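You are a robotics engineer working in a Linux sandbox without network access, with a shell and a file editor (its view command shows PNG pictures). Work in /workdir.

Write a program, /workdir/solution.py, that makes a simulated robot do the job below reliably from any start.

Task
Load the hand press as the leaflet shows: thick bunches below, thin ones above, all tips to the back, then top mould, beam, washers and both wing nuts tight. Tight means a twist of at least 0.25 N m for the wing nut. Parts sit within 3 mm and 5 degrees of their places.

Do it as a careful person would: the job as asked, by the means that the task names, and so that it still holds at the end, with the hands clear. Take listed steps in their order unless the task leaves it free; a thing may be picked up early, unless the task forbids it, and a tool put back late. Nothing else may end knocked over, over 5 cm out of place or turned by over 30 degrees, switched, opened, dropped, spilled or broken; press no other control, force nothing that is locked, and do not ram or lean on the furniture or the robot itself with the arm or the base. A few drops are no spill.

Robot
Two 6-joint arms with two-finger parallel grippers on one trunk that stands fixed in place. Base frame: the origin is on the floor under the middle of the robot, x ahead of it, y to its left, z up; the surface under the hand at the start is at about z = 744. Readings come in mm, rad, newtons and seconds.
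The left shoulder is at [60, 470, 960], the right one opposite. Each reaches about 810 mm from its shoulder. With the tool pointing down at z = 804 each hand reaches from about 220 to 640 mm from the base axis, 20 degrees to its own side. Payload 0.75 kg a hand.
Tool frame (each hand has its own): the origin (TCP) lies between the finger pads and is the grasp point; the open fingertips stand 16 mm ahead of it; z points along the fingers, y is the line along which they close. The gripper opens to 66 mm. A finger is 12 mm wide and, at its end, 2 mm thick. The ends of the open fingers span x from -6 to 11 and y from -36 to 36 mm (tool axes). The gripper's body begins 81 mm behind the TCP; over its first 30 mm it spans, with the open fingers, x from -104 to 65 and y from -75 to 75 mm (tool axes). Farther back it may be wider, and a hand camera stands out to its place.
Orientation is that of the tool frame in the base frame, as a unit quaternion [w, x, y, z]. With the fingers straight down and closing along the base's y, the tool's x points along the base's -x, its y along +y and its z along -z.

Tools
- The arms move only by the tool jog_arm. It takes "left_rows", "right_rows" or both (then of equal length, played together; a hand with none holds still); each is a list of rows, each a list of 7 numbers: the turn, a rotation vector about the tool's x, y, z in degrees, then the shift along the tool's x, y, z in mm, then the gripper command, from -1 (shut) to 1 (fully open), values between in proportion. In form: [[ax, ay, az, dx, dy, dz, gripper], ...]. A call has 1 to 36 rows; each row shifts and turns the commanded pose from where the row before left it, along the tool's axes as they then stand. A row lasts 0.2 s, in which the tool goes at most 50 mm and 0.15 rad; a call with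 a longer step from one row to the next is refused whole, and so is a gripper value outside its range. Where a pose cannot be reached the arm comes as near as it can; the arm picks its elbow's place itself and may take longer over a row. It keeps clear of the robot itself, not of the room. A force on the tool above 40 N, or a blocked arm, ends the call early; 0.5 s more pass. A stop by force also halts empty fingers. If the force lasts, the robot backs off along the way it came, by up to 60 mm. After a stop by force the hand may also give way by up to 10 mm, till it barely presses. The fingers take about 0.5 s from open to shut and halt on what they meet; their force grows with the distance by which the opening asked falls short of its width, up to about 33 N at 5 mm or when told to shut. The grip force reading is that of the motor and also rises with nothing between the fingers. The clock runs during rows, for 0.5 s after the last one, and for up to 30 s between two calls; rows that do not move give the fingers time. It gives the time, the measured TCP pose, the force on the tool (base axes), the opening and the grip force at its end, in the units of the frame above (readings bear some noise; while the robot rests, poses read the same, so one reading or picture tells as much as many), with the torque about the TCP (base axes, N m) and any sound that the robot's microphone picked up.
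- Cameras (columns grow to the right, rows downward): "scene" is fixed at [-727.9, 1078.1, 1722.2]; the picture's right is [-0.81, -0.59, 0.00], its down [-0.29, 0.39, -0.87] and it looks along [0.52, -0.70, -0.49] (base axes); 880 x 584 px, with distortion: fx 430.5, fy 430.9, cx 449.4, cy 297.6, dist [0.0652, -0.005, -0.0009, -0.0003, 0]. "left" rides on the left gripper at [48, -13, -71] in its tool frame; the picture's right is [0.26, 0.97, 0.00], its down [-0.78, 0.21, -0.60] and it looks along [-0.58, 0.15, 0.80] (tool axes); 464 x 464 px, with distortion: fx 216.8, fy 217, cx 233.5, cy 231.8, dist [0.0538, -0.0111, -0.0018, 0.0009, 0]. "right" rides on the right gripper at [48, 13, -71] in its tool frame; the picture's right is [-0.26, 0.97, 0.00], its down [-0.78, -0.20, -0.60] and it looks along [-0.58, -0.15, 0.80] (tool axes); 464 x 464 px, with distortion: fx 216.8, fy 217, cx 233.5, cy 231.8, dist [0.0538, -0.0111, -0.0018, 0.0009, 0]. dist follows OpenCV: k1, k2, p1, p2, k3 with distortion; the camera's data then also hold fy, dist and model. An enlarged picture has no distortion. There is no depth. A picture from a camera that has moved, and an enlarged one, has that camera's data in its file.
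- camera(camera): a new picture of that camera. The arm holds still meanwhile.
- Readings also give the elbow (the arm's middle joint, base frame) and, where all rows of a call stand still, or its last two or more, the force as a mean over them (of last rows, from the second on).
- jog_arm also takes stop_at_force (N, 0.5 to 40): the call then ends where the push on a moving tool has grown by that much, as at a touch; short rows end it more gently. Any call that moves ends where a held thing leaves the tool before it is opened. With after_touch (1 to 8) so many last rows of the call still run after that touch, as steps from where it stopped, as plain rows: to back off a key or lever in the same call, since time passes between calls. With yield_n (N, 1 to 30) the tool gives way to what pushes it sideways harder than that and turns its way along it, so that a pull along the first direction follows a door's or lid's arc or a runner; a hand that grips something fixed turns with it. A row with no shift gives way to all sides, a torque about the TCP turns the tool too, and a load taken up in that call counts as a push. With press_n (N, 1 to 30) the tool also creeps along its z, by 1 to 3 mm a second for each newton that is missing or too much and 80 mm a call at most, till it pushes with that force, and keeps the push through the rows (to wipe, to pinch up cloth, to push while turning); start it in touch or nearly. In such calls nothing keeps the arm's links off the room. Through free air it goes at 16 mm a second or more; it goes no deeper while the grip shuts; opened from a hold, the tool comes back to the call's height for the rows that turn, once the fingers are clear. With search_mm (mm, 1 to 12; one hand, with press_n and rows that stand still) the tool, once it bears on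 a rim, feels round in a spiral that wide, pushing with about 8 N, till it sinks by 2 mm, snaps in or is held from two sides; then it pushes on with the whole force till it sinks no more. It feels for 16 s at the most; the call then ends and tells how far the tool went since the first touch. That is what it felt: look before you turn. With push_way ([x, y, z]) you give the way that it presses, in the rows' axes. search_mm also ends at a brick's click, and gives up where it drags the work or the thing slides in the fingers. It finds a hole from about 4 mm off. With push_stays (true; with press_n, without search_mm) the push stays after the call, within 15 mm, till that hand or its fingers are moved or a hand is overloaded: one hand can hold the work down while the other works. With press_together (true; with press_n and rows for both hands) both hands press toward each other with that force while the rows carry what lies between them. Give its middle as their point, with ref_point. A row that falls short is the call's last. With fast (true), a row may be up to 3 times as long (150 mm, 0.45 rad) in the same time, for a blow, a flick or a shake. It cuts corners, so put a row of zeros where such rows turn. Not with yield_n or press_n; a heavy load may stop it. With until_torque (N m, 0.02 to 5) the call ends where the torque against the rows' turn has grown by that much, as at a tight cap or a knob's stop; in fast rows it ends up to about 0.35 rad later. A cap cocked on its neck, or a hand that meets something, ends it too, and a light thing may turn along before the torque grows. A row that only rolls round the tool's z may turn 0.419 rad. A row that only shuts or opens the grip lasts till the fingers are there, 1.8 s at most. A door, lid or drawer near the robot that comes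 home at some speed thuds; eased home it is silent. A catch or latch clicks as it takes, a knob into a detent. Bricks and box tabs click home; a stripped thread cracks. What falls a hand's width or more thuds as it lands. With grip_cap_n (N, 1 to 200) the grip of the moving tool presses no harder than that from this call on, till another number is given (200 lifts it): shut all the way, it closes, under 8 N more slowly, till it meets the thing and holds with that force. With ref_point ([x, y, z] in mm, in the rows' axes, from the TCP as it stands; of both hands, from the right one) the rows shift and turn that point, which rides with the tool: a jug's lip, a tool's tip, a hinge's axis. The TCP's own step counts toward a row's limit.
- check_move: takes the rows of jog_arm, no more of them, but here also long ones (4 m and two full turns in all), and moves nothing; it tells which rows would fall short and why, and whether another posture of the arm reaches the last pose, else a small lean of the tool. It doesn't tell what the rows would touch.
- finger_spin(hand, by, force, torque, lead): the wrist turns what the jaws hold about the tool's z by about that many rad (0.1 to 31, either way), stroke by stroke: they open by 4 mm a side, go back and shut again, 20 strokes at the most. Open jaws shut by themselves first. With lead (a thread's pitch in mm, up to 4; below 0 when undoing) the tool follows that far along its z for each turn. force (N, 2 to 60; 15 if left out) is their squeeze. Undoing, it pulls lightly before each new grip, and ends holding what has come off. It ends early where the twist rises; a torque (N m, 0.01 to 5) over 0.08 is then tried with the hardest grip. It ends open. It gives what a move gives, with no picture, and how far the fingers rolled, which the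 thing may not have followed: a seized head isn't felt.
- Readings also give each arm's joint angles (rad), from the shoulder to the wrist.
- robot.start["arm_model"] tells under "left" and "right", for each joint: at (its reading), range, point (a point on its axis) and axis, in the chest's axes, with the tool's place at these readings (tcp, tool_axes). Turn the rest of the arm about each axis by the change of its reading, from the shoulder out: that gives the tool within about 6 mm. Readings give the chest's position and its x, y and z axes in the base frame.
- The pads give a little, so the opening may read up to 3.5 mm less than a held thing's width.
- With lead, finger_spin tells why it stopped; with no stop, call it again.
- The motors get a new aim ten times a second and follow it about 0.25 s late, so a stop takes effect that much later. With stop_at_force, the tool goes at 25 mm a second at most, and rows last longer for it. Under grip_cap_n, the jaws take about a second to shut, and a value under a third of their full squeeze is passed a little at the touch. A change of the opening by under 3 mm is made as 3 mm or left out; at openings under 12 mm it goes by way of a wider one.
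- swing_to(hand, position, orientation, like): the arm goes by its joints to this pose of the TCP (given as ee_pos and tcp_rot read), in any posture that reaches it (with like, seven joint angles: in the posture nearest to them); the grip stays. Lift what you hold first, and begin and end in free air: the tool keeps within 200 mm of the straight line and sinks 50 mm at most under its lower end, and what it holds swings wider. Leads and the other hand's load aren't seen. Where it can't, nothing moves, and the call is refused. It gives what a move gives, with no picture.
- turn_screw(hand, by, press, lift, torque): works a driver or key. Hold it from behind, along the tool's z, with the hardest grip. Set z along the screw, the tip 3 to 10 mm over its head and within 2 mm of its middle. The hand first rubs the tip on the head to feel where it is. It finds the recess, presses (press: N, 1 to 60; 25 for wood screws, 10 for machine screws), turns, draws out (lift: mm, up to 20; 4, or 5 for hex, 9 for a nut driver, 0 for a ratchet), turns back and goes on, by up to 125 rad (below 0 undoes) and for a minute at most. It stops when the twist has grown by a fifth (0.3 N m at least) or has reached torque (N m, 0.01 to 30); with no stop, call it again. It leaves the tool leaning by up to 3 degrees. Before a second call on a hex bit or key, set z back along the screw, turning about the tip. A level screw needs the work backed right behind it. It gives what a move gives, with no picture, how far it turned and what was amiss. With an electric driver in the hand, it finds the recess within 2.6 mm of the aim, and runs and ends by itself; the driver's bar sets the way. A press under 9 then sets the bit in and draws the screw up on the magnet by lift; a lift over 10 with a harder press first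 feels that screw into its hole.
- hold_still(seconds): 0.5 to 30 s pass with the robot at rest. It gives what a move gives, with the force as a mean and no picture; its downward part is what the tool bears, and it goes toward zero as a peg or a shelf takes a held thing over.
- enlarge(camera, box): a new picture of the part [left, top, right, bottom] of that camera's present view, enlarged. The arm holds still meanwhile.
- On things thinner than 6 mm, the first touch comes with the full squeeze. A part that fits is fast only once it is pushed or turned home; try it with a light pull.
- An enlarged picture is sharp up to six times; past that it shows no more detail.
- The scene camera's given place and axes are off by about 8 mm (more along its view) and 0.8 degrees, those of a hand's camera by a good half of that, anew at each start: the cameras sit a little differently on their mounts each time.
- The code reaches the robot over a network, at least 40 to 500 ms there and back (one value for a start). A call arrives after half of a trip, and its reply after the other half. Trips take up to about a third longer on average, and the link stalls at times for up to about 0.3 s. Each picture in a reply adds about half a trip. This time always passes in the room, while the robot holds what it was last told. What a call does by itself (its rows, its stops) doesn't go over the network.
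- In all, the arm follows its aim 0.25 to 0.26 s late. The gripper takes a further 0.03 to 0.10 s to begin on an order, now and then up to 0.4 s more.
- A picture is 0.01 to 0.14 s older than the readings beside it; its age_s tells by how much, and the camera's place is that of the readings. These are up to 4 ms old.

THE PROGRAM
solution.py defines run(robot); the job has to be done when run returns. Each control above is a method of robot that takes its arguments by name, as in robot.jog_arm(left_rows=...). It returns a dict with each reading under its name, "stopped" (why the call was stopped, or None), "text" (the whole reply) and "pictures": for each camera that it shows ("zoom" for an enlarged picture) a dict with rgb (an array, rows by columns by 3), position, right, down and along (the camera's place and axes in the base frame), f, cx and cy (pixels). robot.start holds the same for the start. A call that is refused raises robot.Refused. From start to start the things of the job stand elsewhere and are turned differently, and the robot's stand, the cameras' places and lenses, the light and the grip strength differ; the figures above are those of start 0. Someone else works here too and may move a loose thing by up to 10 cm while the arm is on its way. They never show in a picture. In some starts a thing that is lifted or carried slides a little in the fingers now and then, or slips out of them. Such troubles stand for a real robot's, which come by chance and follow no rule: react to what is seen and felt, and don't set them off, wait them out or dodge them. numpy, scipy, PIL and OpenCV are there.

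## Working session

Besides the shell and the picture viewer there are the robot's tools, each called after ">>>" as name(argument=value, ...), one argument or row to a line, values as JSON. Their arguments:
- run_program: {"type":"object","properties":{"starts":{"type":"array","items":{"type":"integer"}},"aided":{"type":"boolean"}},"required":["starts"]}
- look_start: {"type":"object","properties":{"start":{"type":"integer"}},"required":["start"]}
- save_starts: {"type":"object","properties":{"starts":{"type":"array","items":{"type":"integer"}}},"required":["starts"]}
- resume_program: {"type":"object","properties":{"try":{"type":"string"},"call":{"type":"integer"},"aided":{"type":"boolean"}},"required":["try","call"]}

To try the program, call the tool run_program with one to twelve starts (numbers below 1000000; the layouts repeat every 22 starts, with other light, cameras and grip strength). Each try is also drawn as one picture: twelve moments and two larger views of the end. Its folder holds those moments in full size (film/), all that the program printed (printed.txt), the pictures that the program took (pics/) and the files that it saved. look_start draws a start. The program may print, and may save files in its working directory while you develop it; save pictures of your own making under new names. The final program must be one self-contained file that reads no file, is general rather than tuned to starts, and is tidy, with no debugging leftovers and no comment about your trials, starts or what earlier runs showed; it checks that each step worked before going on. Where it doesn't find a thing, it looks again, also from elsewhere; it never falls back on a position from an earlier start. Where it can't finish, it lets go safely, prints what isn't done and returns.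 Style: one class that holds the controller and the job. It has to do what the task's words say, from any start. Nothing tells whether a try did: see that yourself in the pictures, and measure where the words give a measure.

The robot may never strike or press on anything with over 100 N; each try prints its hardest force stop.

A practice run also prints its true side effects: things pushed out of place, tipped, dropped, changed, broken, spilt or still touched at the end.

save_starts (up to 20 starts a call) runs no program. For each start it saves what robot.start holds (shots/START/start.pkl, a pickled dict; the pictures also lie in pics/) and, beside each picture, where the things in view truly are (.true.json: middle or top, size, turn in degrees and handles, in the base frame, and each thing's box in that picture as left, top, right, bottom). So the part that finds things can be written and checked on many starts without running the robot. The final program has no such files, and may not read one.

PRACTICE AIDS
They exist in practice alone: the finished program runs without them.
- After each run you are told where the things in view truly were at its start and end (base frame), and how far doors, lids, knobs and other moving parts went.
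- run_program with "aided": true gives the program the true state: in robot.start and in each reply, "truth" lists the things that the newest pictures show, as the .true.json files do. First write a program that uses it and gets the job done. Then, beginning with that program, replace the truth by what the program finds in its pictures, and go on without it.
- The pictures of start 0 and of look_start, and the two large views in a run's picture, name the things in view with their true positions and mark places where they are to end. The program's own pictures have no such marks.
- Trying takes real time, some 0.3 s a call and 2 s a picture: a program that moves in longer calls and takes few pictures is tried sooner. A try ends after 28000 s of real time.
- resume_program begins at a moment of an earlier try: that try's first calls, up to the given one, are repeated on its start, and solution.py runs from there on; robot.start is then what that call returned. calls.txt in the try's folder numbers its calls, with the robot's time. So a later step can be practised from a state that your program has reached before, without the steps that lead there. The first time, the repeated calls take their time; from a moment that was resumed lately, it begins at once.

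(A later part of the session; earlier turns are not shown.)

```bash
cd /workdir/dev; cat parts/70_grasp.py parts/50_plan.py; cat dbg.py; cat w1 w1.py
```

```text
    # ------------------------------------------------------------------ planning grasps

    def strain(self, hand, q):
        """How awkward postures are: near a joint's limit, stretched out, or with a straight wrist."""
        low, high = self.arms[hand].limits.T
        margins = np.c_[q - low, high - q, q[:, 2] - 0.36, np.abs(q[:, 4]) - 0.15] - 0.01
        strain = np.sum(20 * np.exp(-margins / 0.06), 1) + 4 * np.maximum(1.1 - q[:, 2], 0) ** 2
        return np.where(margins.min(1) > 0, strain, np.inf)

    def ill_fated(self, tools):
        """A cost for poses of the tool that are like those at which this step has gone wrong."""
        return sum(12 * np.exp(-np.sum(((tools - tool) * (2, 2, 2, 1 / 70)) ** 2, (-2, -1))) for tool in self.mishaps)

    def overload(self, hand, tools, weight, place):
        """By how much (N mm) the shoulder falls short of raising a weight at a place, from each pose of the tool."""
        shoulder = self.arms[hand].shoulder[:2]
        return (ARM_WEIGHT * norm((tools @ (0, 0, -150, 1))[..., :2] - shoulder) + weight * norm(place[:2] - shoulder)
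                - SHOULDER_TORQUE)

    def on_rods(self, shape, pose, within=5):
        """Whether a thing at this pose has a rod in or under a hole."""
        holes = apply(inverse(self.press.pose) @ pose, shape.holes)
        return np.any(norm(np.abs(holes[:, :2]) - (ROD_X[1], 0)) < within)

    def threaded(self, thing):
        """Whether a thing hangs on the rods by all its holes."""
        holes = apply(inverse(self.press.pose) @ thing.pose, thing.shape.holes)
        return len(holes) and np.all((norm(np.abs(holes[:, :2]) - (ROD_X[1], 0)) < 4) & (holes[:, 2] < ROD_TOP - 0.5))

    def station(self, shape, pose, goal=False, cost=0.0, slant=0.0):
        """A pose of a thing, with the cost of coming down on it by each hand, hold, twin and wrist bend."""
        rise = max(HOVER, self.on_rods(shape, pose) * (self.table + ROD_TOP + 15 - pose[2, 3]))
        poses = pose @ (turns(Z, range(0, 360, 10)) if goal and len(shape.holes) == 1 else shape.twins)
        tools, drop = poses @ np.array([hold.pose for hold in shape.holds])[:, None], goal * shape.drop
        tools = slanted(tools, slant)
        upright = (tools[..., 2, 2] < -0.3) & (np.abs(tools[..., 2, 1]) < 0.65)
        costs, tools = np.full((2, *upright.shape, 2), np.inf), tools[upright]
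        for (h, hand), (f, flex) in product(enumerate(HANDS), enumerate((1, -1))) if len(tools) else ():
            q, over = (self.solve_all(hand, frame(up * Z) @ tools, flex) for up in (min(drop, 6), rise))
            stretch = 30 * (1 + goal) * np.exp((0.5 + 0.04 * shape.weight - np.minimum(q, over)[:, 2]) / 0.11)
            stretch += 0.03 * np.maximum(self.overload(hand, tools, shape.weight, pose[:3, 3]), 0)
            total = (stretch + np.maximum(self.strain(hand, q), self.strain(hand, over))
                     + 20 * tools[:, 2, 1] ** 2 + self.ill_fated(tools))
            costs[h, ..., f][upright] = np.where(np.abs(over - q).max(1) < 1.2, total, np.inf)
        costs += np.array([hold.cost if hold.firm or not goal else np.inf for hold in shape.holds])[:, None, None]
        return Record(poses=poses, slant=slant, goal=goal, rise=rise, drop=drop, ways={},
                      costs=cost + CRAMP + costs.reshape(2 * len(shape.holds), -1))

    def check_way(self, shape, station, grip, option, obstacles):
        """Adds to the cost of one way down to a station what its lack of room comes to."""
        hand, hold = HANDS[grip // len(shape.holds)], shape.holds[grip % len(shape.holds)]
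        pose, flex = station.poses[option // 2], (1, -1)[option % 2]
        tool, wide = slanted(pose @ hold.pose, station.slant), hold.wide + 30 * abs(station.slant)
        over, room = self.solve(hand, moved(tool, station.rise * Z), flex), -np.inf
        for drop in range(0, station.drop + 1, 2):
            q = self.solve(hand, moved(tool, (drop + hold.sink) * Z), flex)
            if q is not None:
                room = self.arm_room(hand, q, wide, obstacles)
                if room > 0.5 or room < drop - station.drop - 2:
                    break
        if room > -BITE and q is not None:
            room = min(room, *(self.arm_room(hand, k, wide, obstacles) for k in ((q + over) / 2, over)))
        station.costs[grip, option] += 6 / (room + BITE) + 0.3 * drop - CRAMP if room > -BITE else np.inf
        station.ways[grip, option] = Record(hand=hand, hold=hold, pose=pose, over=over, drop=drop, wide=wide,
                                            rise=station.rise, slant=station.slant, goal=station.goal)

    def cheapest(self, thing, stations, limit):
        """The first pick and put of the cheapest chain of moves from the first station to the last."""
        obstacles, last = self.obstacles([thing]), len(stations) - 1
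        least = np.array([station.costs.min(1) for station in stations])
        while True:
            spent, legs = np.r_[0, np.full(last, np.inf)], [[] for _ in stations]
            for _ in range(3):
                holding = spent[:, None] + least
                arriving = holding.min(0) + least + REGRASP
                grips, origins = arriving.argmin(1), holding.argmin(0)
                legs = [legs[origins[grip]] + [(origins[grip], grip), (k, grip)]
                        if arriving[k, grip] < spent[k] else legs[k] for k, grip in enumerate(grips)]
                spent = np.minimum(spent, arriving.min(1))
            if spent[last] > limit:
                return None
            steps = [(k, grip, stations[k].costs[grip].argmin()) for k, grip in legs[last]]
            if all((grip, option) in stations[k].ways for k, grip, option in steps):
                pick, put = (stations[k].ways[grip, option] for k, grip, option in steps[:2])
                return Record(pick=pick, put=put, cost=spent[last])
            for k, grip, option in steps:
                if (grip, option) not in stations[k].ways:
                    self.check_way(thing.shape, stations[k], grip, option, obstacles)
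                    least[k, grip] = stations[k].costs[grip].min()

    def resting_places(self, thing):
        """Stations for laying a thing down to take it anew: in free grooves, on the top mould and on the bench."""
        shape, obstacles, stations = thing.shape, self.obstacles([thing]), []
        if thing.kind in BUNCHES and not self.middle.done:
            others = self.obstacles([thing, self.middle])
            poses = [self.middle.pose @ frame((x, 0, 31)) @ turn for x in GROOVE_X for turn in turns(Z, (0, 180))]
            stations = [self.station(shape, pose) for pose in poses
                        if self.clearance(apply(pose, shape.skin), others) > 5]
        if thing.kind == "beam":
            stations = [self.station(shape, self.top.pose @ frame((x, -55, 34))) for x in (-20, 0, 20)]
        outline, places = shape.skin[::1 + len(shape.skin) // 300], self.bench_grid(20).reshape(-1, 3)[:, :2]
        places = np.vstack([thing.pose[:2, 3], places[self.on_bench(np.c_[places, 0 * places[:, 0]], 40)]])
        yaws = [0] if thing.kind == "washer" else range(0, 360, 30)
        for hub, tilt, yaw in product((thing.pose[:2, 3], *HUBS), shape.tilts, yaws):
            turn = self.press.pose[:3, :3] @ rot_z(np.radians(yaw)) @ rot_x(tilt)
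            height = self.table - (shape.skin @ turn[2]).min()
            poses = (frame((*place, height), turn) for place in places[np.argsort(norm(places - hub))[:80]])
            free = (pose for pose in poses if self.clearance(apply(pose, outline), obstacles, 15) > 14
                    and self.on_bench(apply(pose, outline), 10).all())
            stations += [self.station(shape, pose, cost=2) for pose in islice(free, 1)]
        return stations

    def plan(self, thing, goal):
        """The next pick and put that bring a thing towards a goal, by way of resting places if need be.

        A small thing that cannot well be taken squarely is taken at a slant, and turns as the fingers shut.
        """
        start, end = self.station(thing.shape, thing.pose), self.station(thing.shape, goal, True)
        if move := self.cheapest(thing, [start, end], 3 * REGRASP):
            return move
        onward = [*self.resting_places(thing), end]
        move = self.cheapest(thing, [start, *onward], 20 * REGRASP)
        if thing.kind in SMALL and not (move and move.cost < 5 * REGRASP):
            for slant in (0.2, -0.2, 0.4, -0.4, 0.6, -0.6):
                start = self.station(thing.shape, thing.pose, cost=15 + 20 * abs(slant), slant=slant)
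                move = self.cheapest(thing, [start, *onward], move.cost if move else 20 * REGRASP) or move
        return move

    # ------------------------------------------------------------------ keeping clear

    def obstacles(self, skip=()):
        return [body for thing in self.things if thing not in skip
                for body in placed(thing.shape.solids, thing.pose)]

    def surroundings(self, hand):
        """All that an arm has to keep clear of."""
        return self.obstacles([self.arms[hand].held]) + self.arm_solids(OTHER[hand])

    @staticmethod
    def clearance(points, obstacles, enough=40.0):
        """How near the points come to the obstacles."""
        gaps = ([body.bounds for body in obstacles] - np.r_[points.max(0), -points.min(0)]).max(1)
        for k in np.argsort(gaps):
            if gaps[k] > max(enough, 0):
                break
            enough = min(enough, distance(obstacles[k], points).min())
        return enough

    @staticmethod
    def hand_solids(tool, opening):
        return [*placed([FINGER], tool @ frame(Y * opening / 2)),
                *placed([FINGER], tool @ frame(-Y * opening / 2, np.diag([1, -1, 1]))), *placed(PALM, tool)]

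    @staticmethod
    def fingers(opening):
        finger = FINGER_SKIN + Y * opening / 2
        return np.vstack([finger, finger * [1, -1, 1]])

    def arm_solids(self, hand):
        _, points, axes = self.chain(hand, self.arms[hand].q)
        along = unit(points[3] - points[2])
        forearm = frame(points[2], np.column_stack([np.cross(axes[2], along), axes[2], along]))
        return self.hand_solids(self.tool(hand), self.opening(hand)) + placed([FOREARM_SOLID], forearm)

    def arm_room(self, hand, q, opening, obstacles):
        """The free room round an arm. Its bulky parts need more of it than its fingers."""
        tool = self.tool_at(hand, q)
        read, joints, _ = self.chain(hand, q)
        fingers, palm = apply(tool, self.fingers(opening)), apply(tool, PALM_SKIN)
        rods = apply(inverse(tool) @ self.press.pose, RODS)
        rods[:, 1] = np.abs(rods[:, 1])
        return min(self.clearance(rods - Y * opening / 2, [FINGER]) - 10, self.clearance(rods, PALM) - 11,
                   self.clearance(fingers, obstacles), 3 * (fingers[:, 2].min() - self.table),
                   self.clearance(palm, obstacles) - 4, palm[:, 2].min() - self.table - 4,
                   distance(PLATFORM, apply(read, np.vstack([PALM_SKIN, self.fingers(opening)]))).min() - 8,
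                   self.clearance(np.linspace(*joints[2:4], 7), obstacles, 90) - 50,
                   norm(palm[:, :2] - joints[0, :2]).min() - 85)

    def travel_room(self, hand, q, obstacles):
        """The free room round an arm and what it holds."""
        arm = self.arms[hand]
        least = self.arm_room(hand, q, max(arm.grip, self.opening(hand)), obstacles)
        if arm.held:
            load = apply(self.tool_at(hand, q) @ arm.hold, arm.held.shape.skin)
            least = min(least, self.clearance(load, [*obstacles, PLATFORM]), load[:, 2].min() - self.table)
        return least

    def raised(self, hand, q, rise):
        """Joint angles with the tool that much higher, drawn in where the reach needs it."""
        tool = self.tool_at(hand, q)
        inward = unit((self.arms[hand].shoulder - tool[:3, 3]) * [1, 1, 0])
        for draw in (0, 0.25, 0.5, 1):
            higher = self.solve(hand, moved(tool, rise * (Z + draw * inward)), q[4])
            if higher is not None and np.abs(higher - q).max() < 1.2:
                return higher
        return q

    def exits(self, hand, q):
        """Postures by way of which an arm may leave this one: raised, backed off or drawn in."""
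        tool = self.tool_at(hand, q)
        ways = unit(np.array([self.arms[hand].shoulder - tool[:3, 3], -tool[:3, 2], -X]) * [1, 1, 0])
        shifts = [up * Z + back for up in (15, 55, 110, 180) for back in (0 * Z, *(55 * ways), *(130 * ways))]
        exits = self.solve_all(hand, np.array([moved(tool, shift) for shift in shifts]), q[4])
        return exits[np.abs(exits - q).max(1) < 1.6]

    def low_stops(self, hand, start, goal):
        """Postures between two others that keep a held thing low and the same way up."""
        hold = self.arms[hand].hold
        a, b = (self.tool_at(hand, q) @ hold for q in (start, goal))
        heights = (min(a[2, 3], b[2, 3]) + 30, self.table + ROD_TOP + 45)
        poses = np.vstack([frame((*place, height)) @ turns(Z, range(0, 360, 24)) @ frame(rotation=b[:3, :3])
                           for place in np.linspace(a[:2, 3], b[:2, 3], 4) for height in heights])
        stops = np.vstack([self.solve_all(hand, poses @ inverse(hold), flex) for flex in (1, -1)])
        return stops[self.strain(hand, stops) < 20]

    def burden(self, hand, stops):
        """What it costs to carry a thing from each stop to each other: tilted, high, or raised at a far reach."""
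        arm, sign = self.arms[hand], -SIDE[hand]
        tools = np.array([self.tool_at(hand, q) for q in stops])
        places = (tools @ arm.hold)[:, :3, 3]
        excess = np.maximum([self.overload(hand, tool, arm.load, place) for tool, place in zip(tools, places)], 0)
        cost = (0.1 * np.maximum(excess, excess[:, None]) * np.maximum(stops[:, None, 1] - stops[:, 1], 0)
                + np.maximum(places[:, 2] - self.table - 180, 0) / 60)
        for share in (0.25, 0.5, 0.75, 1):
            q = (share * stops + (1 - share) * stops[:, None]).reshape(-1, 6)
            up = Rotation.from_euler("ZYZ", q[:, 3:] * (sign, 1, sign)).apply(arm.hold[:3, 2])
            upright = up[:, 2] * np.cos(q[:, 1] + q[:, 2]) - up[:, 0] * np.sin(q[:, 1] + q[:, 2])
            cost += 2 * arm.load * (arm.held.kind in LAYERS) * (1 - upright.reshape(cost.shape))
        return cost

    def route(self, hand, goal):
        """A short path through free air to these joint angles, slower where it is tight."""
        arm, start, obstacles = self.arms[hand], self.arms[hand].q, self.surroundings(hand)
        ends = [(self.chain(hand, q)[0], self.travel_room(hand, q, obstacles)) for q in (start, goal)]
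        folded = [np.r_[q[0], -0.3, bend, q[3:]] for q in np.linspace(start, goal, 3) for bend in (1.2, 1.8)]
        stops = np.vstack([start, goal, self.exits(hand, start), self.exits(hand, goal), folded,
                           *(self.low_stops(hand, start, goal) if arm.held else ())])
        costs = 0.1 + norm((stops - stops[:, None]) * (1, 1, 0.7, 0.4, 0.4, 0.3))
        costs += self.burden(hand, stops) if arm.held else 0

        def clear(q, care):
            tool = self.chain(hand, q)[0]
            needs = (min(room - 2, 0.7 * room) + 0.15 * care * norm(gap(end, tool) * np.repeat([1, 50], 3))
                     for end, room in ends)
            return self.travel_room(hand, q, obstacles) >= min(25 * care, *needs)

        @cache
        def passable(a, b, care):
            line = np.linspace(stops[a], stops[b], 2 * self.row_count(hand, stops[a], stops[b]) + 1)
            return all(clear(q, care) for q in np.random.default_rng(0).permutation(line))

        for care in (1, 0.3):
            lengths = np.where([clear(q, care) for q in stops], costs, np.inf)
            while (before := dijkstra(lengths, indices=0, return_predecessors=True)[1])[1] >= 0:
                path, k = [], 1
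                while k and passable(before[k], k, care):
                    path, k = self.joint_line(hand, stops[before[k]], stops[k]) + path, before[k]
                if not k:
                    return [q for a, b in zip([start, *path], path) for q in np.linspace(
                        a, b, 3 if self.travel_room(hand, (a + b) / 2, obstacles) < 20 else 2)[1:]]
                lengths[before[k], k] = np.inf
        raise Trouble("no free way for the arm")

    def travel(self, hand, goal):
        """Takes an arm through free air to these joint angles. If it is stuck, it rises for the next attempt."""
        try:
            self.persist(hand, lambda: self.route(hand, goal), rest=1)
        except Trouble:
            self.mishaps.append(self.tool_at(hand, goal))
            if not self.arms[hand].held:
                self.lift(hand)
            raise

    def lift(self, hand):
        arm = self.arms[hand]
        goal = self.raised(hand, arm.q, HOVER)
        self.persist(hand, lambda: self.joint_line(hand, arm.q, goal), rest=1)

    def nearer_hand(self, place):
        return min(HANDS, key=lambda hand: norm(self.arms[hand].shoulder - place))

    def parked(self, hand):
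        return np.abs(self.arms[hand].q - PARKED)[:5].max() < 0.1

    def park(self, hand):
        """Takes an arm out of the other one's way."""
        if not self.parked(hand):
            self.travel(hand, np.r_[PARKED[:5], np.clip(self.arms[hand].q[5], -1.5, 1.5)])

    def face(self, hand, thing, range_, side=Z, near=None):
        """Turns a hand's camera on a thing, with a free line of sight and as nearly from the given side as it can."""
        arm, obstacles, fars = self.arms[hand], self.surroundings(hand), np.array([1, 1.25, 1.6, 2.1])
        poses = np.vstack([frame(thing.middle) @ LOOKS @ frame((0.24 * far - 48, 0, 71 - far))
                           for far in (range_ + thing.shape.size) * fars])
        q, eyes = self.solve_all(hand, poses, 1), (poses @ self.mount(hand))[:, :3, 3]
        costs = (5 * norm(unit(eyes - thing.middle) - unit(side)) + 3 * np.repeat(fars, len(LOOKS))
                 + self.ill_fated(poses) / 4 + 0.3 * self.strain(hand, q)
                 + 0.3 * np.abs(q - (arm.q if near is None else near)).sum(1))
        top = apply(thing.pose, thing.shape.skin[::1 + len(thing.shape.skin) // 30])
        top[:, 2] = top[:, 2].max()
        screens, best, least, arm.grip = [PLATFORM, *self.obstacles([thing])], None, np.inf, OPEN
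        for k in np.argsort(costs):
            if not costs[k] < least:
                break
            room = self.travel_room(hand, q[k], obstacles)
            cost = costs[k] + max(30 - room, 0) / 3 + 20 * max(self.hidden(top, eyes[k], screens).mean() - 0.15, 0)
            if room > 12 and cost < least:
                best, least = q[k], cost
        if best is None:
            raise Trouble(f"no hand can look at the {thing.kind}")
        self.travel(hand, best)


import pickle, time, traceback, base64, zlib
np.set_printoptions(precision=2, suppress=True, linewidth=200)
class Dbg(PressLoader):
    def __init__(s, robot, state=None):
        s.ncall = 0; s.log = []; s.vlog = []; s.txt = open('log.txt', 'w'); s.marks = {}; s.fits = []
        if state is None: super().__init__(robot)
        else:
            s.__dict__.update(pickle.loads(zlib.decompress(base64.b64decode(state)))); s.robot = robot; unpack(s)
    def call(s, name, **k):
        if s.ncall > globals().get('CAP', 2200): raise SystemError('cap')
        t = time.time(); r = super().call(name, **k); s.ncall += 1
        s.log.append(dict(n=s.ncall, name=name, k={a: b for a, b in k.items() if 'rows' not in a}, wall=time.time() - t, r={a: b for a, b in r.items() if a not in ('pictures', 'text')}, q={h: s.arms[h].q.copy() for h in HANDS}, cmd={h: s.arms[h].command.copy() for h in HANDS}))
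        if r.get('stopped'): s.say('STOPPED', r['stopped'])
        odd = {a: b for a, b in r.items() if not a.startswith(('left_', 'right_', 'chest', 'clock', 'truth', 'text', 'pictures', 'stop', 'taken')) and 'joints allow' not in a}
        if odd and name != 'enlarge': s.say('ODD', odd)
        if 'truth' in r: s.truth = r['truth']
        return r
    def make_view(s, hand, picture):
        v = super().make_view(hand, picture); v.n = s.ncall
        d = {a: b for a, b in v.__dict__.items() if a not in ('light', 'free')}; d['rgb'] = cv2.imencode('.jpg', v.rgb, [cv2.IMWRITE_JPEG_QUALITY, 96, cv2.IMWRITE_JPEG_SAMPLING_FACTOR, cv2.IMWRITE_JPEG_SAMPLING_FACTOR_444])[1]; d['things'] = [(t.kind, t.pose.copy()) for t in s.things]; s.vlog.append(d); return v
    def refit(s, thing, views, *a, **k):
        f = super().refit(thing, views, *a, **k); s.fits.append(([v.n for v in views], thing.kind, f.pose)); return f
    def say(s, *a): print('[%d %.0fs]' % (s.ncall, s.reading['clock']), *[round(float(x), 2) if isinstance(x, float) else x for x in a], file=s.txt, flush=True)
    def mark(s, name):
        D = {k: v for k, v in s.__dict__.items() if k not in ('robot', 'log', 'vlog', 'txt', 'marks', 'fits')}
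        s.marks[name] = pickle.dumps(pack(D)); s.say('MARK', name)
        if name == str(globals().get('LAST')): raise SystemError('last')
    def finish(s, **extra):
        pickle.dump(dict(log=s.log, views=s.vlog, marks=s.marks, fits=s.fits, start=s.robot.start, **extra), open('log.pkl', 'wb'))
def session(robot, body):
    d = Dbg(robot, STATE)
    if STATE is not None:
        d.reading = dict(robot.start)
    try: body(d)
    except Exception: d.say(traceback.format_exc()); print(traceback.format_exc()[-80:])
    d.finish()
def mm(g): return (g * np.repeat([1, 1000], 3)).round(1)
def show(T): return np.r_[T[:3, 3], np.degrees(heading(T[:3, 0])), T[:2, 2] * 1000].round(1)

def pack(D):
    T = D['things']; ix = lambda v: ('#', T.index(v)) if isinstance(v, Thing) else v
    D = {k: ix(v) for k, v in D.items()}; D['things'] = [{k: ix(v) for k, v in vars(t).items() if k not in ('shape', 'screens')} for t in T]
    D['arms'] = {h: Record(**{k: ix(v) for k, v in vars(a).items()}) for h, a in D['arms'].items()}; return D
def unpack(s):
    s.mishaps=[]
    T = [Thing(t['kind'], t['pose']) for t in s.things]
    for t, u in zip(T, s.things): t.__dict__.update(u)
    s.things = T
    for o in [s, *T, *s.arms.values()]:
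        for k, v in list(vars(o).items()):
            if isinstance(v, tuple) and len(v) == 2 and isinstance(v[0], str) and v[0] == '#': setattr(o, k, T[v[1]])
def get(d, kind): return [t for t in d.things if t.kind == kind][0]
def ball(c, r): return np.array(c) + r * np.r_[np.eye(3), -np.eye(3)]
def lag(d, h='left'): a = d.arms[h]; T, p, x = d.chain(h, a.q); return (np.linalg.solve(np.vstack([np.cross(x, T[:3, 3] - p).T, x.T]), gap(T, a.command)) * 1000).round(0)
def tell(d, name): d.say([(t['centre'], t['yaw'], t['tilt']) for t in getattr(d, 'truth', []) if name in t['name']])
def state(d, tag, h='left'): d.say(tag, d.tool(h)[:3, 3] - Z * d.table, 'open', d.opening(h), d.reading[h + '_grasp_force'], 'lag', lag(d, h), 'F', d.reading[h + '_wrist_force'], d.reading[h + '_ft_torque'])
#!/bin/bash
/workdir/dev/py w1.py "$@" | sed -E 's/ +/ /g; s/\[ /[/g; s/ \]/]/g; s/\. / /g; s/\.\]/]/g; s/-0 /0 /g; s/ 0\./ ./g; s/-0\./-./g'
"""w1.py run lo hi: per call tool pose in press frame, room, nearest thing"""
from off import *
L=load(sys.argv[1]); lo,hi=map(int,sys.argv[2:4])
n0=[v.n for v in L['views'] if v.n<=lo][-1]; d,v=scene(L,n0); prev={h:d.arms[h].q.copy() for h in HANDS}
for e in L['log']:
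    if n0<e['n']<=hi:
        d.reading=e['r'] if 'left_ee_pos' in e['r'] else d.reading
        for h in HANDS: d.arms[h].q=e['q'][h]
        for h in HANDS:
            if np.abs(e['q'][h]-prev[h]).max()>.002 and e['n']>=lo:
                T=d.tool(h); q=e['q'][h]; P=apply(T,np.vstack([d.fingers(d.opening(h)),PALM_SKIN]))
                who=sorted((round(d.clearance(P,placed(x.shape.solids,x.pose)),1),x.kind) for x in d.things)[:2]
                g=gap(d.chain(h,q)[0],e['cmd'][h])
                print(e['n'],h[0],apply(inverse(d.press.pose),T[:3,3]).round(),'z',(T[:3,2]@d.press.pose[:3,:3]).round(1),'q',q,'cmd',g[:3].round(),'F',np.round(d.reading[h+'_wrist_force']),d.opening(h),*[f'{k[:6]}:{c}' for c,k in who if c<25],'STOP' if e['r'].get('stopped') else '')
            prev[h]=e['q'][h].copy()
```

```bash
cd /workdir/dev; ./w1 046_start35 572 596; W=220 ./lr 046_start35 610 640; grep -n "SHAKE" parts/*; ls /workdir/runs/046_start35/pics | awk -F_ '$1>=560 && $1<=605' | head -30; ls /workdir/runs/046_start35/pics | wc -l
```

```text
572 l [86 -4 168] z [0 .8 -.7] q [0.9 .79 1.08 2.25 -.97 1.4] cmd [5 -4 30] F [-5 8 -9] 25.8 top mo:-8.6 
573 l [85 -4 167] z [0 .8 -.7] q [0.9 .8 1.09 2.25 -.97 1.4] cmd [4 -3 15] F [3 -3 -0] 25.8 top mo:-8.9 
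574 l [85 -4 160] z [0 .8 -.7] q [0.9 .81 1.09 2.24 -.96 1.42] cmd [3 -4 15] F [2 -3 1] 25.8 top mo:-9.0 
575 l [84 -4 142] z [0 .8 -.7] q [0.9 .83 1.11 2.22 -.93 1.46] cmd [3 -5 14] F [2 -3 1] 25.8 top mo:-8.2 press:23.4 
576 l [84 -5 129] z [0 .8 -.7] q [0.9 .84 1.13 2.2 -.92 1.49] cmd [4 -5 13] F [2 -2 2] 25.8 top mo:-8.9 press:21.3 
577 l [84 -5 112] z [0 .8 -.7] q [0.9 .88 1.13 2.18 -.9 1.53] cmd [7 -7 18] F [-8 10 1] 25.8 top mo:-8.3 press:18.0 
578 l [84 -5 99] z [0 .8 -.6] q [0.9 .9 1.14 2.14 -.88 1.57] cmd [1 -6 7] F [1 -1 5] 25.8 top mo:-10.7 press:17.9 
579 l [84 -5 97] z [0 .8 -.6] q [0.9 .89 1.16 2.12 -.86 1.58] cmd [2 -2 9] F [3 -1 -0] 25.9 top mo:-10.3 thin b:17.7 
580 l [84 -5 98] z [0 .8 -.6] q [0.9 .9 1.15 2.13 -.87 1.57] cmd [3 -8 13] F [-8 12 1] 25.8 top mo:-10.4 thin b:18.0 
581 l [84 -6 96] z [0 .8 -.6] q [0.91 .89 1.16 2.11 -.86 1.58] cmd [3 -1 7] F [14 -16 2] 25.9 top mo:-10.5 thin b:17.3 
582 l [84 -6 97] z [0 .8 -.6] q [0.91 .9 1.15 2.12 -.87 1.58] cmd [4 -8 13] F [-10 14 4] 25.8 top mo:-10.6 thin b:17.6 
583 l [85 -7 96] z [0 .8 -.6] q [0.91 .9 1.16 2.12 -.87 1.57] cmd [2 -1 5] F [-3 4 4] 26.0 top mo:-9.5 thin b:16.9 
584 l [85 -6 96] z [0 .8 -.6] q [0.91 .9 1.14 2.14 -.88 1.57] cmd [5 -5 14] F [-12 15 2] 25.8 top mo:-11.4 thin b:17.5 
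585 l [84 -6 96] z [0 .8 -.6] q [0.91 .9 1.15 2.13 -.88 1.59] cmd [-30 -40 2] F [1 -2 0] 25.8 top mo:-10.5 thin b:17.1 STOP
586 l [84 -5 97] z [0 .8 -.6] q [0.91 .9 1.14 2.12 -.88 1.59] cmd [5 -6 29] F [4 -6 -1] 39.8 top mo:-10.9 press:11.5 
586 r [241 -3 273] z [-.9 .1 -.5] q [0.38 .72 .98 1.04 1.18 -2.02] cmd [1 3 14] F [7 2 1] 65.9 
587 l [83 -7 119] z [0 .8 -.6] q [0.91 .86 1.14 2.17 -.91 1.52] cmd [7 -6 44] F [7 -9 -8] 39.8 top mo:-9.0 press:13.7 
588 r [620 -253 296] z [0 .1 -1] q [-.11 -.31 1.99 0 1.32 -1.5] cmd [1 0 1] F [10 -1 4] 65.9 
589 l [91 1 138] z [0.1 .8 -.6] q [0.9 .83 1.15 2.13 -.85 1.43] cmd [-37 112 187] F [6 -7 -2] 58.8 top mo:-8.9 press:0.5 STOP
589 r [621 -253 296] z [0 .1 -1] q [-.1 -.31 1.99 0 1.32 -1.5] cmd [0 0 4] F [2 -1 2] 65.9 STOP
590 l [92 3 140] z [0.1 .8 -.6] q [0.89 .82 1.16 2.11 -.83 1.39] cmd [-39 112 185] F [6 -7 -1] 58.4 top mo:-8.4 press:0.7 STOP
591 l [98 11 151] z [0.1 .8 -.6] q [0.88 .81 1.17 2.04 -.77 1.34] cmd [-48 118 174] F [2 -2 3] 57.3 top mo:-8.9 press:7.5 STOP
592 l [183 22 281] z [0.7 .6 -.3] q [0.76 .72 1.11 1.57 0 1.41] cmd [-72 202 42] F [3 -4 -6] 65.9 top mo:21.5 
593 l [183 22 281] z [0.7 .6 -.3] q [0.76 .72 1.11 1.56 0 1.41] cmd [0 0 25] F [4 -5 -6] 65.9 top mo:21.6 
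594 l [-34 -16 309] z [0.2 .1 -1] q [0.51 .52 .89 .15 1.46 2.58] cmd [0 1 13] F [6 -3 -5] 65.9 
596 l [-34 -17 312] z [0.3 .1 -1] q [0.51 .52 .88 .16 1.47 2.58] cmd [0 1 18] F [-3 1 -8] 42.0 
[610] lower 59.5 [2.1 -0.6 65.8 -9.5 -11.3 2.9] [15.1, -13.8, -6.7]
[611] shaken
[612] lower 59.5 [2.3 -1.3 64.8 -3.1 -14.9 -3.9] [-3.2, 3.7, 3.6]
[613] shaken
[614] lower 59.5 [2.5 -0.8 64.1 -4.7 -14.9 -6.3] [12.4, -10.1, -9.2]
[615] shaken
[616] lower 59.5 [2.8 -0.8 63.6 -0.9 -18 -8.6] [13.5, -11.1, -3.4]
[616] at put 0 [2.8 -0.8 1.6 -0.9 -18 -8.6] [29.02 0.15]
[620] SEAT top mould 0.95 218 7.22 [-0.4 -0.6 3.4 -50.1 -1 -3.8]
[620] TROUBLE the top mould is not in its place
[625] inspect top mould 0.95 312 [-0.12 -0.25 0.35] 51.56
[625] plan left 17.73 True [0 3.72 37.17] [540.1 145.1 802.9 -84.4 49.7 6.8]
[629] hover 0.95 41 [0.33 -0.2 -0.02] [-60.17 -0.03]
[633] at grasp [0.16 0.72 -0.24 0 0 0]
[634] shut 25.8 24.3
[636] lower 59.5 [2 0.3 65.3 -3.7 -17.4 3] [2.3, -1.8, 3.4]
[637] shaken
[638] lower 59.5 [-0.2 -0.3 61.6 -0.4 -5.2 0.6] [4.1, -1.9, 0.2]
[638] at put 0 [-0.2 -0.3 -0.4 -0.4 -5.2 0.6] [-63.3 -0.05]
parts/00_head.py:87:SHAKE = (np.sin(np.outer(np.linspace(0, 2 * np.pi, 36), (3, 2, 0, 0, 0, 4))) * (4, 4, 0, 0, 0, 350)
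parts/75_handle.py:198:                self.bear(way.hand, SHAKE * (1 + attempt / 4))
560_left.json
560_left.png
567_zoom.json
567_zoom.png
568_zoom.json
568_zoom.png
574_zoom.json
574_zoom.png
575_zoom.json
575_zoom.png
578_zoom.json
578_zoom.png
580_zoom.json
580_zoom.png
584_right.json
584_right.png
592_zoom.json
592_zoom.png
593_zoom.json
593_zoom.png
600_zoom.json
600_zoom.png
601_zoom.json
601_zoom.png
605_zoom.json
605_zoom.png
484
```

```bash
cd /workdir/dev; for s in 20 21 23 35 37 41 27 29 31 36 34 24; do echo "== $s: $(wc -l < ../runs/046_start$s/calls.txt) calls"; N=14 ./tr 046_start$s; done
```

```text
== 20: 1111 calls
[329] thinbun after shut: r5 SLIP; 
== 21: 1016 calls

== 23: 1185 calls
[194] thickbu after SEAT: the thick bunch is not in its place; [210] thickbu after shut: the thick bunch has slipped; [1122] wingnut after nut: the wing nut is not on its rod; 
== 35: 1196 calls
[216] thickbu after hover: the thick bunch has moved; [498] thinbun after SEAT: the thin bunch is not in its place; [585] topmoul after lower: r7 the arm was blocked; [593] topmoul after ODD: the arm fell short; [598] topmoul after hover: the top mould has moved; [620] topmoul after SEAT: the top mould is not in its place; 
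== 37: 1235 calls
[606] topmoul after lower: r6 the arm was blocked; 
== 41: 1185 calls
[984] wingnut after nut: the wing nut is not on its rod; [1009] wingnut after nut: the wing nut is not on its rod; 
== 27: 1304 calls
[538] thinbun after SEAT: the thin bunch is not in its place; [564] thinbun after SEAT: the thin bunch is not in its place; 
== 29: 1180 calls
[170] thickbu after shut: r4 SLIP; [249] thickbu after SEAT: the thick bunch is not in its place; [796] wingnut after shut: the wing nut has slipped; 
== 31: 935 calls
[374] thinbun after SEAT: the thin bunch is not in its place; 
== 36: 1019 calls
[224] thickbu after hover: the thick bunch has moved; 
== 34: 1160 calls
[598] washer1 after hold: the washer has turned in the fingers; 
== 24: 1558 calls
[324] middlem after hold: r1 SLIP; [572] thinbun after SEAT: the thin bunch is not in its place; [821] wingnut after lower: the wing nut has slipped; [1077] wingnut after hold: r2 SLIP; [1215] wingnut after nut: the wing nut is not on its rod; [1305] wingnut after nut: the wing nut is not on its rod; [1335] wingnut after nut: the wing nut is not on its rod; 
```

```bash
cd /workdir/dev; W=220 ./lr 046_start35 545 558; cat parts/00_head.py; sed -n 1,250p parts/07_shapes.py
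```

```text
[548] SEAT thin bunch 1.1 60 0.98 [0.8 -1.8 0.6 6.4 3.5 -3.9]
[548] MARK 13
[552] inspect top mould 1.0 178 [0.42 0.17 0.04] 27.53
[552] plan left 75.48 True [85 -4.72 32.25] [653.2 519.9 737.3 179.4 2.5 -1.9]
[555] hover 1.0 60 [-0.34 0.12 0] [48.61 0.39]
[557] at grasp [0.39 0.25 0.27 0 0 -0]
[558] shut 25.8 24.1
"""Loads a cigar hand press with two camera-guided arms.

Lengths are in mm and angles in rad. A pose is a 4 x 4 matrix in the base frame.
"""
from collections import Counter
from functools import cache
from itertools import islice, product
from types import SimpleNamespace as Record

import cv2
import numpy as np
from scipy.linalg import block_diag
from scipy.sparse import coo_matrix
from scipy.sparse.csgraph import connected_components, dijkstra
from scipy.spatial import ConvexHull
from scipy.spatial.transform import Rotation

HANDS = ("left", "right")
SIDE = {"left": 1, "right": -1}
OTHER = {"left": "right", "right": "left"}
X, Y, Z = np.eye(3)
DOWN = np.diag([-1.0, 1.0, -1.0])

# The arm: link lengths, and each joint's stiffness, sag per mm of lever, and friction band.
JOINTS = [0, 1, 3, 4, 5, 6]
UPPER_ARM = np.array([59.55, 0.0, 300.0])
FOREARM = 300.0
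WRIST = 199.744
STIFFNESS = 1e3 * np.array([43, 265, 227, 78, 37, 10.4])
SAG = 1e-5 * np.array([0, 4.3, 3.1, 9, 2.7, 0])
SLACK = 1e-3 * np.array([1.8, 2.0, 6.8, 1.7, 2.7, 1.7])
SPARE = np.array([0.03, 0.004, 0.03, 0.03, 0.02, 0.03])
ARM_WEIGHT = 15.0
SHOULDER_TORQUE = 10900.0
OPEN = 66.0
PICTURE = 464

# What is calibrated for each arm, with its likely size: joint offsets (6), the camera's shift
# and turn on its mount (6), and the shift and tilt of the arm's base (5).
ARM_SPREAD = np.array([0.02, 0.01, 0.01, 0.06, 0.03, 0.05] + [4.0] * 3 + [0.008] * 3
                      + [4.0] * 3 + [0.005] * 2)
VIEW_SPREAD = np.array([0.3] * 3 + [0.001] * 3)
RANGE_SPREAD = 0.012

ROUGH = (6, 6, 8, 0.005, 0.005, 0.03)
ASKEW = (5, 5, 5, 0.06, 0.06, 0.03)
THREADED = (1, 1, 5, 0.025, 0.025, 0.006)
PERCHED = (1.5, 1.5, 4, 0.15, 0.15, 0.2)

# The press and its parts, in their own axes: x from rod to rod, y to the back, z up from the foot.
LAYERS = ("middle mould", "press", "top mould", "beam")
FLAT = (*LAYERS, "leaflet", "board", "rack")
BUNCHES = ("thick bunch", "thin bunch")
SMALL = {"thin bunch": 6, "thick bunch": 6, "washer": 2, "wing nut": 2}
HOVER = 36.0
REGRASP = 14.0
CRAMP = 4.5
BITE = 2.0
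BENCH = (625, 316)
REACH = ((120, -760), (900, 800))
HUBS = ((380, 0), (430, 330), (330, -80))
PATIENCE = 9
TOLERANCE = 3.0
USUAL_TABLE = 740.0
ROD_X = (-131.0, 131.0)
ROD_TOP = 131.0
ROD_STEP = 104.0
RODS = np.array([(x, 0, z) for x in ROD_X for z in np.arange(ROD_TOP - 5, 30, -6)])
NUT_SEAT = 118.5
TIGHT = 0.95
LEAD = 1.5 / (2 * np.pi)
RIB_X = (-85.0, 0.0, 85.0)
GROOVE = 35.0
GROOVE_X = GROOVE * (np.arange(6) - 2.5)

# The leaflet's steps: what goes in, at which places along the press, and at what height.
STEPS = [("thick bunch", GROOVE_X, 35.5), ("middle mould", [0], 36), ("thin bunch", GROOVE_X, 61.5),
         ("top mould", [0], 62), ("beam", [0], 96), ("washer", ROD_X, 116), ("wing nut", ROD_X, 127.5)]

# Where the left hand looks round from; the right hand mirrors it. Place, heading, lean and roll.
SURVEY = [(430, 170, 1000, -25, 40, 165), (400, 200, 985, -30, 15, 95), (330, 330, 1000, -20, 0, 20),
          (380, 470, 985, 0, 15, -70), (480, 520, 1000, 0, 36, -165), (620, 450, 975, -10, 55, -150),
          (470, 330, 975, -70, 65, -160), (330, 380, 990, 40, 50, -120), (330, 400, 1000, -20, 30, 135),
          (540, 330, 1000, -10, 50, 160)]

# Forces and torques, a row each, that shake a part over the step below the rods' threads.
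SHAKE = (np.sin(np.outer(np.linspace(0, 2 * np.pi, 36), (3, 2, 0, 0, 0, 4))) * (4, 4, 0, 0, 0, 350)
         - (0, 0, 3, 0, 0, 0))

PARKED = np.array([-0.1, -0.3, 2.0, 0, 1.3, 0])

# A thing's edges are samples, each a row of: point, tangent, the wall that hangs from the edge,
# and a radius (for the outline of a round body, whose point lies on its axis).

def polygon(corners, height, wall, spacing=10.0):
    """The edges of a level face. Counter-clockwise for a solid, clockwise for a hollow."""
    corners, rows = np.array(corners, float), []
    for a, b in zip(corners, np.roll(corners, -1, 0)):
        count = max(1, int(norm(b - a) / spacing))
        rows += [[*(a + (b - a) * (k + 1) / (count + 1)), height, *unit(b - a), 0, 0, 0, -wall, 0]
                 for k in range(count)]
    return np.array(rows)


def rectangle(x, half_x, half_y, height, wall):
    return polygon([[x - half_x, -half_y], [x + half_x, -half_y], [x + half_x, half_y],
                    [x - half_x, half_y]], height, wall)


def circle(x, radius, height, wall, count=12):
    """The rim of a level disc or, with a negative radius, of a hole."""
    return np.array([[x + abs(radius) * np.cos(a), radius * np.sin(a), height, -np.sin(a),
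                      np.sign(radius) * np.cos(a), 0, 0, 0, -wall, 0]
                     for a in np.arange(count) * 2 * np.pi / count])


def flanks(x, heights, radii):
    """Both outlines of an upright round body."""
    radii = np.broadcast_to(radii, len(heights))
    return np.array([[x, 0, z, 0, 0, side, 0, 0, 0, r] for z, r in zip(heights, radii)
                     for side in (1, -1)])


def eared_board(ear, height):
    half = np.array([[-111, -75], [111, -75], [111, -20], [ear, -20], [ear, 20], [111, 20]])
    return polygon([*half, *-half], height, height)


def holes(height):
    return np.vstack([circle(x, -5.5, height, height) for x in ROD_X])


def grooves(half, height):
    return np.vstack([polygon([[x - half, -66], [x - half, 43], [x - 0.86 * half, 52], [x - 3, 66],
                               [x + 3, 66], [x + 0.86 * half, 52], [x + half, 43], [x + half, -66]],
                              height, 12) for x in GROOVE_X])


def wings():
    """The outlines of both faces of a wing nut's wings."""
    upright = rot_x(np.pi / 2)
    right, left = np.array(WING), np.array(WING[::-1]) * [-1, 1]
    face = np.vstack([polygon(corners, 1.75, 3.5, 2.5) for corners in (right, left)])
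    face = face[np.abs(face[:, 0]) > 11]
    return np.vstack([face @ block_diag(*[turn.T] * 3, 1) for turn in (upright, rot_z(np.pi) @ upright)])


def solid(corners, planes=None):
    """A convex solid: its corners, the planes of its faces, and the box round it."""
    corners = np.array(corners, float)
    if planes is None:
        planes = np.unique(ConvexHull(corners).equations.round(5), axis=0)
    return Record(corners=corners, planes=planes, bounds=np.concatenate([corners.min(0), -corners.max(0)]))


def placed(solids, pose):
    back = inverse(pose)
    return [solid(apply(pose, s.corners), s.planes @ back) for s in solids]


def distance(body, points):
    """How far points lie outside a solid; a little less than that near its edges."""
    return (body.planes[:, :3] @ np.atleast_2d(points).T + body.planes[:, 3:]).max(0)


def block(low, high):
    return solid(list(product(*zip(low, high))))


def box(x, half_x, half_y, top):
    return block((x - half_x, -half_y, 0), (x + half_x, half_y, top))


def lathe(x, profile, count=12):
    """An upright round solid, from its heights and radii."""
    return solid([[x + r * np.cos(a), r * np.sin(a), z] for z, r in profile
                  for a in np.arange(count) * 2 * np.pi / count])


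def skin(solids, spacing):
    """Points that cover the faces of some solids."""
    points = []
    for body in solids:
        points.append(body.corners)
        for triangle in body.corners[ConvexHull(body.corners).simplices]:
            count = int(2 * norm(np.ptp(triangle, axis=0)) / spacing) + 1
            shares = [(i, j, count - i - j) for i in range(count + 1) for j in range(count + 1 - i)]
            points.append(np.array(shares) @ triangle / count)
    points = np.vstack(points)
    return points[np.unique(points // spacing, axis=0, return_index=True)[1]]


# The gripper in the tool's frame: the finger on the +y side when shut, and the body behind it.
FINGER = solid([[x, y, z] for z, xs, ys in [(16, (-1, 10), (0, 2.5)), (-52, (-25, 25), (7, 28)),
                                            (-75, (-25, 24), (9, 31))] for x in xs for y in ys])
PALM = [block((-22, -75, -112), (22, 75, -78)), block((-104, -22, -135), (-22, 22, -88)),
        block((22, -28, -112), (65, 28, -78)), block((-35, -38, -235), (35, 38, -112))]
FINGER_SKIN = np.vstack([skin([FINGER], 9), *(p for p in skin([FINGER], 3) if p[2] > 2)])
PALM_SKIN = np.vstack([skin(PALM[:3], 14), skin(PALM[3:], 30)])
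PAD = np.array([(x, 0, 16 - back) for back in np.arange(0, 45, 0.5) for x in np.arange(-15, 20, 0.5)
                if -1 - 0.3 * back <= x <= 10 + 0.2 * back])
FOREARM_SOLID = block((-40, -40, -40), (40, 40, FOREARM))
PLATFORM = block((-200, -612, 745), (172, 612, 848))


def pinches(yaws, low, face, width, wide, place=(0, 0), cost=0.0, sink=0.0, most=63, step=7,
            rest=np.eye(4), firm=True):
    """Holds at every lean, as poses of the tool in a thing's frame.

    The fingers close across `place`, along y turned by each yaw, from `wide` to `width`. They
    reach down to the height `low` and touch the thing between the two heights of `face`. Their
    last `sink` mm go into a hollow or press on the ground. All this is for the thing at `rest`.
    Only a `firm` hold will do for putting the thing into the press.
    """
    holds = []
    for lean in np.radians(np.arange(-most, most + 1, step)):
        turn = rot_y(-lean) @ DOWN
        pad = PAD @ turn.T
        rise = low - pad[:, 2].min()
        touch = pad[(pad[:, 2] + rise >= face[0]) & (pad[:, 2] + rise <= face[1])]
        tool = frame((-touch[:, 0].mean(), 0, rise), turn)
        holds += [Record(pose=inverse(rest) @ frame((*place, 0)) @ about @ tool, width=width, wide=wide,
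                         sink=sink, cost=cost + lean ** 2, firm=firm) for about in turns(Z, yaws)]
    return holds


def turns(axis, degrees):
    return np.array([frame(rotation=rot(axis * angle)) for angle in np.radians(degrees)])


def shape(edges, solids, spacing=9.0, holds=(), holes=(), **traits):
    """A kind of thing. Its traits are these:

    twins: the turns that leave it looking the same
    loose, slide: how far it may be off where it lies, and in the fingers
    weight, squeeze, drop: its weight and the grip on it (N), and how far it may fall into its place
    tilts: the tilts at which it can be laid down
    patches: the coloured rectangles that a large thing shows from above
    colour, tint, spot: a small thing's colour, the mix of red, green and blue that brings it out,
        and its radius and half length
    matt: whether only its outline shows
    rests, lies_on: the poses in which a small thing may be found, and what it may lie on
    """
    usual = dict(twins=[np.eye(4)], loose=(4, 4, 1, 0.005, 0.005, 0.02), slide=(3, 0.7, 2, 0.02, 0.1, 0.02),
                 drop=0, tilts=(0,), matt=False)
    holds = [hold for hold in holds
             if min(distance(body, apply(hold.pose, PALM_SKIN)).min() for body in solids) > 5]
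    points = skin(solids, spacing)
    return Record(edges=np.vstack(edges), solids=solids, skin=points, holds=holds, holes=np.outer(holes, X),
                  middle=(points.min(0) + points.max(0)) / 2, size=norm(np.ptp(points, axis=0)) / 2,
                  **{**usual, **traits})


def bunch(radius, colour, tint):
    """A bunch about its middle, with its tip towards +y."""
    heights, laid = np.r_[-60:38:6, 40:64:2.5], rot_x(-np.pi / 2)
    profile = np.array([(-65, 1), (34, 1), (42, 0.92), (50, 0.75), (58, 0.5), (65, 0.2)]) * (1, radius)
    edges = np.vstack([flanks(0, heights, np.interp(heights, *zip(*profile))),
                       circle(0, -radius, -65, -100, 24), circle(0, 0.2 * radius, 65, 10, 8)])
    holds = [hold for y in (0, -17, 17, -34, 34, 43, -50)
             for hold in pinches((90, -90), -4.5, (-1, 1), 2 * radius, 2 * radius + 8, (0, y), abs(y / 17) ** 3)]
    holds += pinches((90, -90), -1.5, (-1, 1), 2 * radius, 2 * radius + 8, cost=60, sink=2)
    return shape([edges @ block_diag(*[laid.T] * 3, 1)], placed([lathe(0, profile)], frame(rotation=laid)), 5, holds,
                 twins=turns(Y, range(0, 360, 10)), loose=(4, 4, 3, 0.07, 0.07, 0.06), weight=0.2, squeeze=5, drop=10,
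                 colour=colour, tint=tint, spot=(radius, 63), matt=True, rests=frame(radius * Z) @ turns(Z, (0, 180)),
                 lies_on=("rack", "board", "press", "middle mould"))


MAT, PALE, ORANGE = (75, 73, 71), (230, 218, 180), (220, 175, 125)
BROWN, RED, GREEN, WHITE = (130, 88, 68), (175, 60, 58), (58, 90, 72), (215, 212, 208)
WING = [(9, 2), (16, 4.2), (25, 14.5), (24.8, 20), (21.5, 24), (15.5, 23.3), (8, 12)]
ON_EDGE = turns(X, (27.8, -27.8)) @ frame(-10 * Z)
LYING = frame((0, 12, 10.5), rot_x(1.93))

# A nut on its rod is gripped across its body or, to turn it a little farther, by its nearer wing.
NUT_GRIPS = pinches([0], 2, (10, 20), 19, OPEN, most=70, step=2)
WING_GRIPS = [Record(pose=frame((-13.5 * np.sign(lean), 0, 13), pointing(0, lean, 0)) @ frame((-4.5, 0, -16)),
                     cost=lean ** 2) for lean in np.radians(np.r_[-70:-29:2, 30:71:2])]

SHAPES = {
    "leaflet": shape(
        [rectangle(0, 218, 155, 0, 1) @ block_diag(*[rot_x(-np.pi / 3)] * 3, 1) + np.r_[0, 17.5, 134, [0] * 7]],
        [solid([[x, y, z] for x in (-218, 218) for y, z in ((-60, 0), (95, 270), (160, 0))])], 40,
        patches=[(0, 218, 60, WHITE)]),
    "rack": shape([rectangle(0, 109, 70, 8, 8)],
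                  [box(0, 109, 70, 8), *(block((-106, y - 4, 0), (106, y + 4, 15)) for y in (-34, 34))], 20,
                  patches=[(0, 109, 70, PALE)]),
    "board": shape([rectangle(0, 125, 30, 8, 8)], [box(0, 125, 30, 8)], 20, patches=[(0, 125, 30, PALE)]),
    "press": shape(
        [rectangle(0, 111, 75, 36, 24), grooves(10.75, 36),
         *(flanks(x, np.arange(40, 101, 5), 5) for x in ROD_X), *(circle(x, 4, ROD_TOP, 3, 20) for x in ROD_X)],
        [box(0, 162, 85, 12), box(0, 111, 75, 36),
         *(lathe(x, [(0, 5), (ROD_TOP - 3, 5), (ROD_TOP, 4)]) for x in ROD_X)],
        patches=[(0, 162, 85, GREEN), (0, 111, 75, PALE)]),
    "middle mould": shape(
        [eared_board(172, 26), holes(26), grooves(8.7, 26)], [box(0, 111, 75, 26), box(0, 172, 20, 26)],
        holds=pinches((90, -90), 18, (19, 23), 17.2, 32, sink=10)
        + [hold for x in GROOVE_X[1:5]
           for hold in pinches((90, -90), 18, (19, 23), 52.2, OPEN, (x, 0), abs(x) / 2, 10)],
        holes=ROD_X, weight=4.7, squeeze=200, patches=[(0, 172, 20, ORANGE), (0, 111, 75, ORANGE)]),
    "top mould": shape(
        [eared_board(150, 18), holes(18), *(rectangle(x, 12.7, 67.5, 34, 16) for x in RIB_X)],
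        [box(0, 111, 75, 18), box(0, 150, 20, 18), *(box(x, 12.7, 67.5, 34) for x in RIB_X)],
        holds=[hold for x, y in ((0, 0), (0, -25), (0, 25), (-85, 0), (85, 0))
               for hold in pinches((90, -90), 21, (21, 34), 25.5, 42, (x, y), abs(x) / 4 + abs(y) / 8)],
        holes=ROD_X, weight=4.7, squeeze=200,
        patches=[(0, 150, 20, PALE), (0, 111, 75, PALE), *((x, 12.7, 67.5, BROWN) for x in RIB_X)]),
    "beam": shape(
        [rectangle(0, 150, 19, 20, 20), holes(20)], [box(0, 150, 19, 20)],
        holds=[hold for x in range(-90, 91, 10)
               for hold in pinches([0], 5, (0, 20), 38, 54, (x, 0), abs(x) / 25 + (x / 65) ** 10)]
        + [hold for x, rest in product((-50, -40, -30, 30, 40, 50), ON_EDGE)
           for hold in pinches([0], -7, (-1, 1), 43, 57, (x, 0), 6, most=35, rest=rest)],
        holes=ROD_X, twins=turns(Z, (0, 180)), weight=1.5, squeeze=200, drop=6, patches=[(0, 150, 19, RED)]),
    "washer": shape(
        [circle(0, 15, 2.5, 2.5, 32), circle(0, -5.3, 2.5, 2.5, 16)], [lathe(0, [(0, 15), (2.5, 15)], 16)], 4,
        holds=pinches([0], -3, (-1, 2), 29, 40, sink=4, most=49), holes=[0], twins=turns(Z, range(0, 360, 10)),
        loose=(4, 4, 3, 0.03, 0.03, 0.001), slide=(2, 0.5, 2, 0.02, 0.3, 0.02), weight=0.1, squeeze=200,
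        colour=(222, 216, 212), tint=(-3, -3, 7), spot=(15, 15), matt=True,
        rests=[frame(), frame(8 * Z)], lies_on=(*LAYERS, "rack", "board")),
    "wing nut": shape(
        [wings(), circle(0, 8.5, 12, 12, 20), circle(0, -5, 12, 12, 16), circle(0, -10.5, 0, -12, 20),
         circle(0, 5, 0, -12, 16), flanks(0, [2, 4, 6, 8, 10], [10.2, 9.8, 9.5, 9.2, 8.8])],
        [lathe(0, [(0, 10.5), (12, 8.5)], 16),
         *(solid([[side * x, y, z] for x, z in WING for y in (-2, 2)]) for side in (1, -1))], 4,
        holds=pinches([0], 2.5, (2, 12), 20, 34) + pinches([90], 11, (14.5, 20), 50, 62, cost=15, firm=False)
        + [hold for dip in (0, -5, 5) for hold in pinches(
            (90, -90), -2 - abs(dip), (1 - abs(dip), 5), 50, 62, (0, -4), 20 + abs(dip), 5, 49,
            rest=frame(rotation=rot_y(dip / 25)) @ LYING, firm=False)],
        holes=[0], twins=turns(Z, (0, 180)), loose=(4, 4, 4, 0.2, 0.2, 0.15), weight=0.3, squeeze=200,
        tilts=(0, 0.45, 1.93), colour=(122, 96, 52), tint=(-4, 9, -5), spot=(10, 27),
        rests=[turn @ rest for turn in turns(Z, (68, 90, 112, -79, -101)) for rest in (
            frame(), frame(rotation=rot_x(0.45)), frame(rotation=rot_y(0.35)), LYING)],
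        lies_on=(*LAYERS, "rack", "board", "washer")),
    "thick bunch": bunch(10.0, (102, 75, 55), (5, -5, 0)),
    "thin bunch": bunch(8.0, (173, 133, 77), (0, 3.5, -3.5)),
}
```

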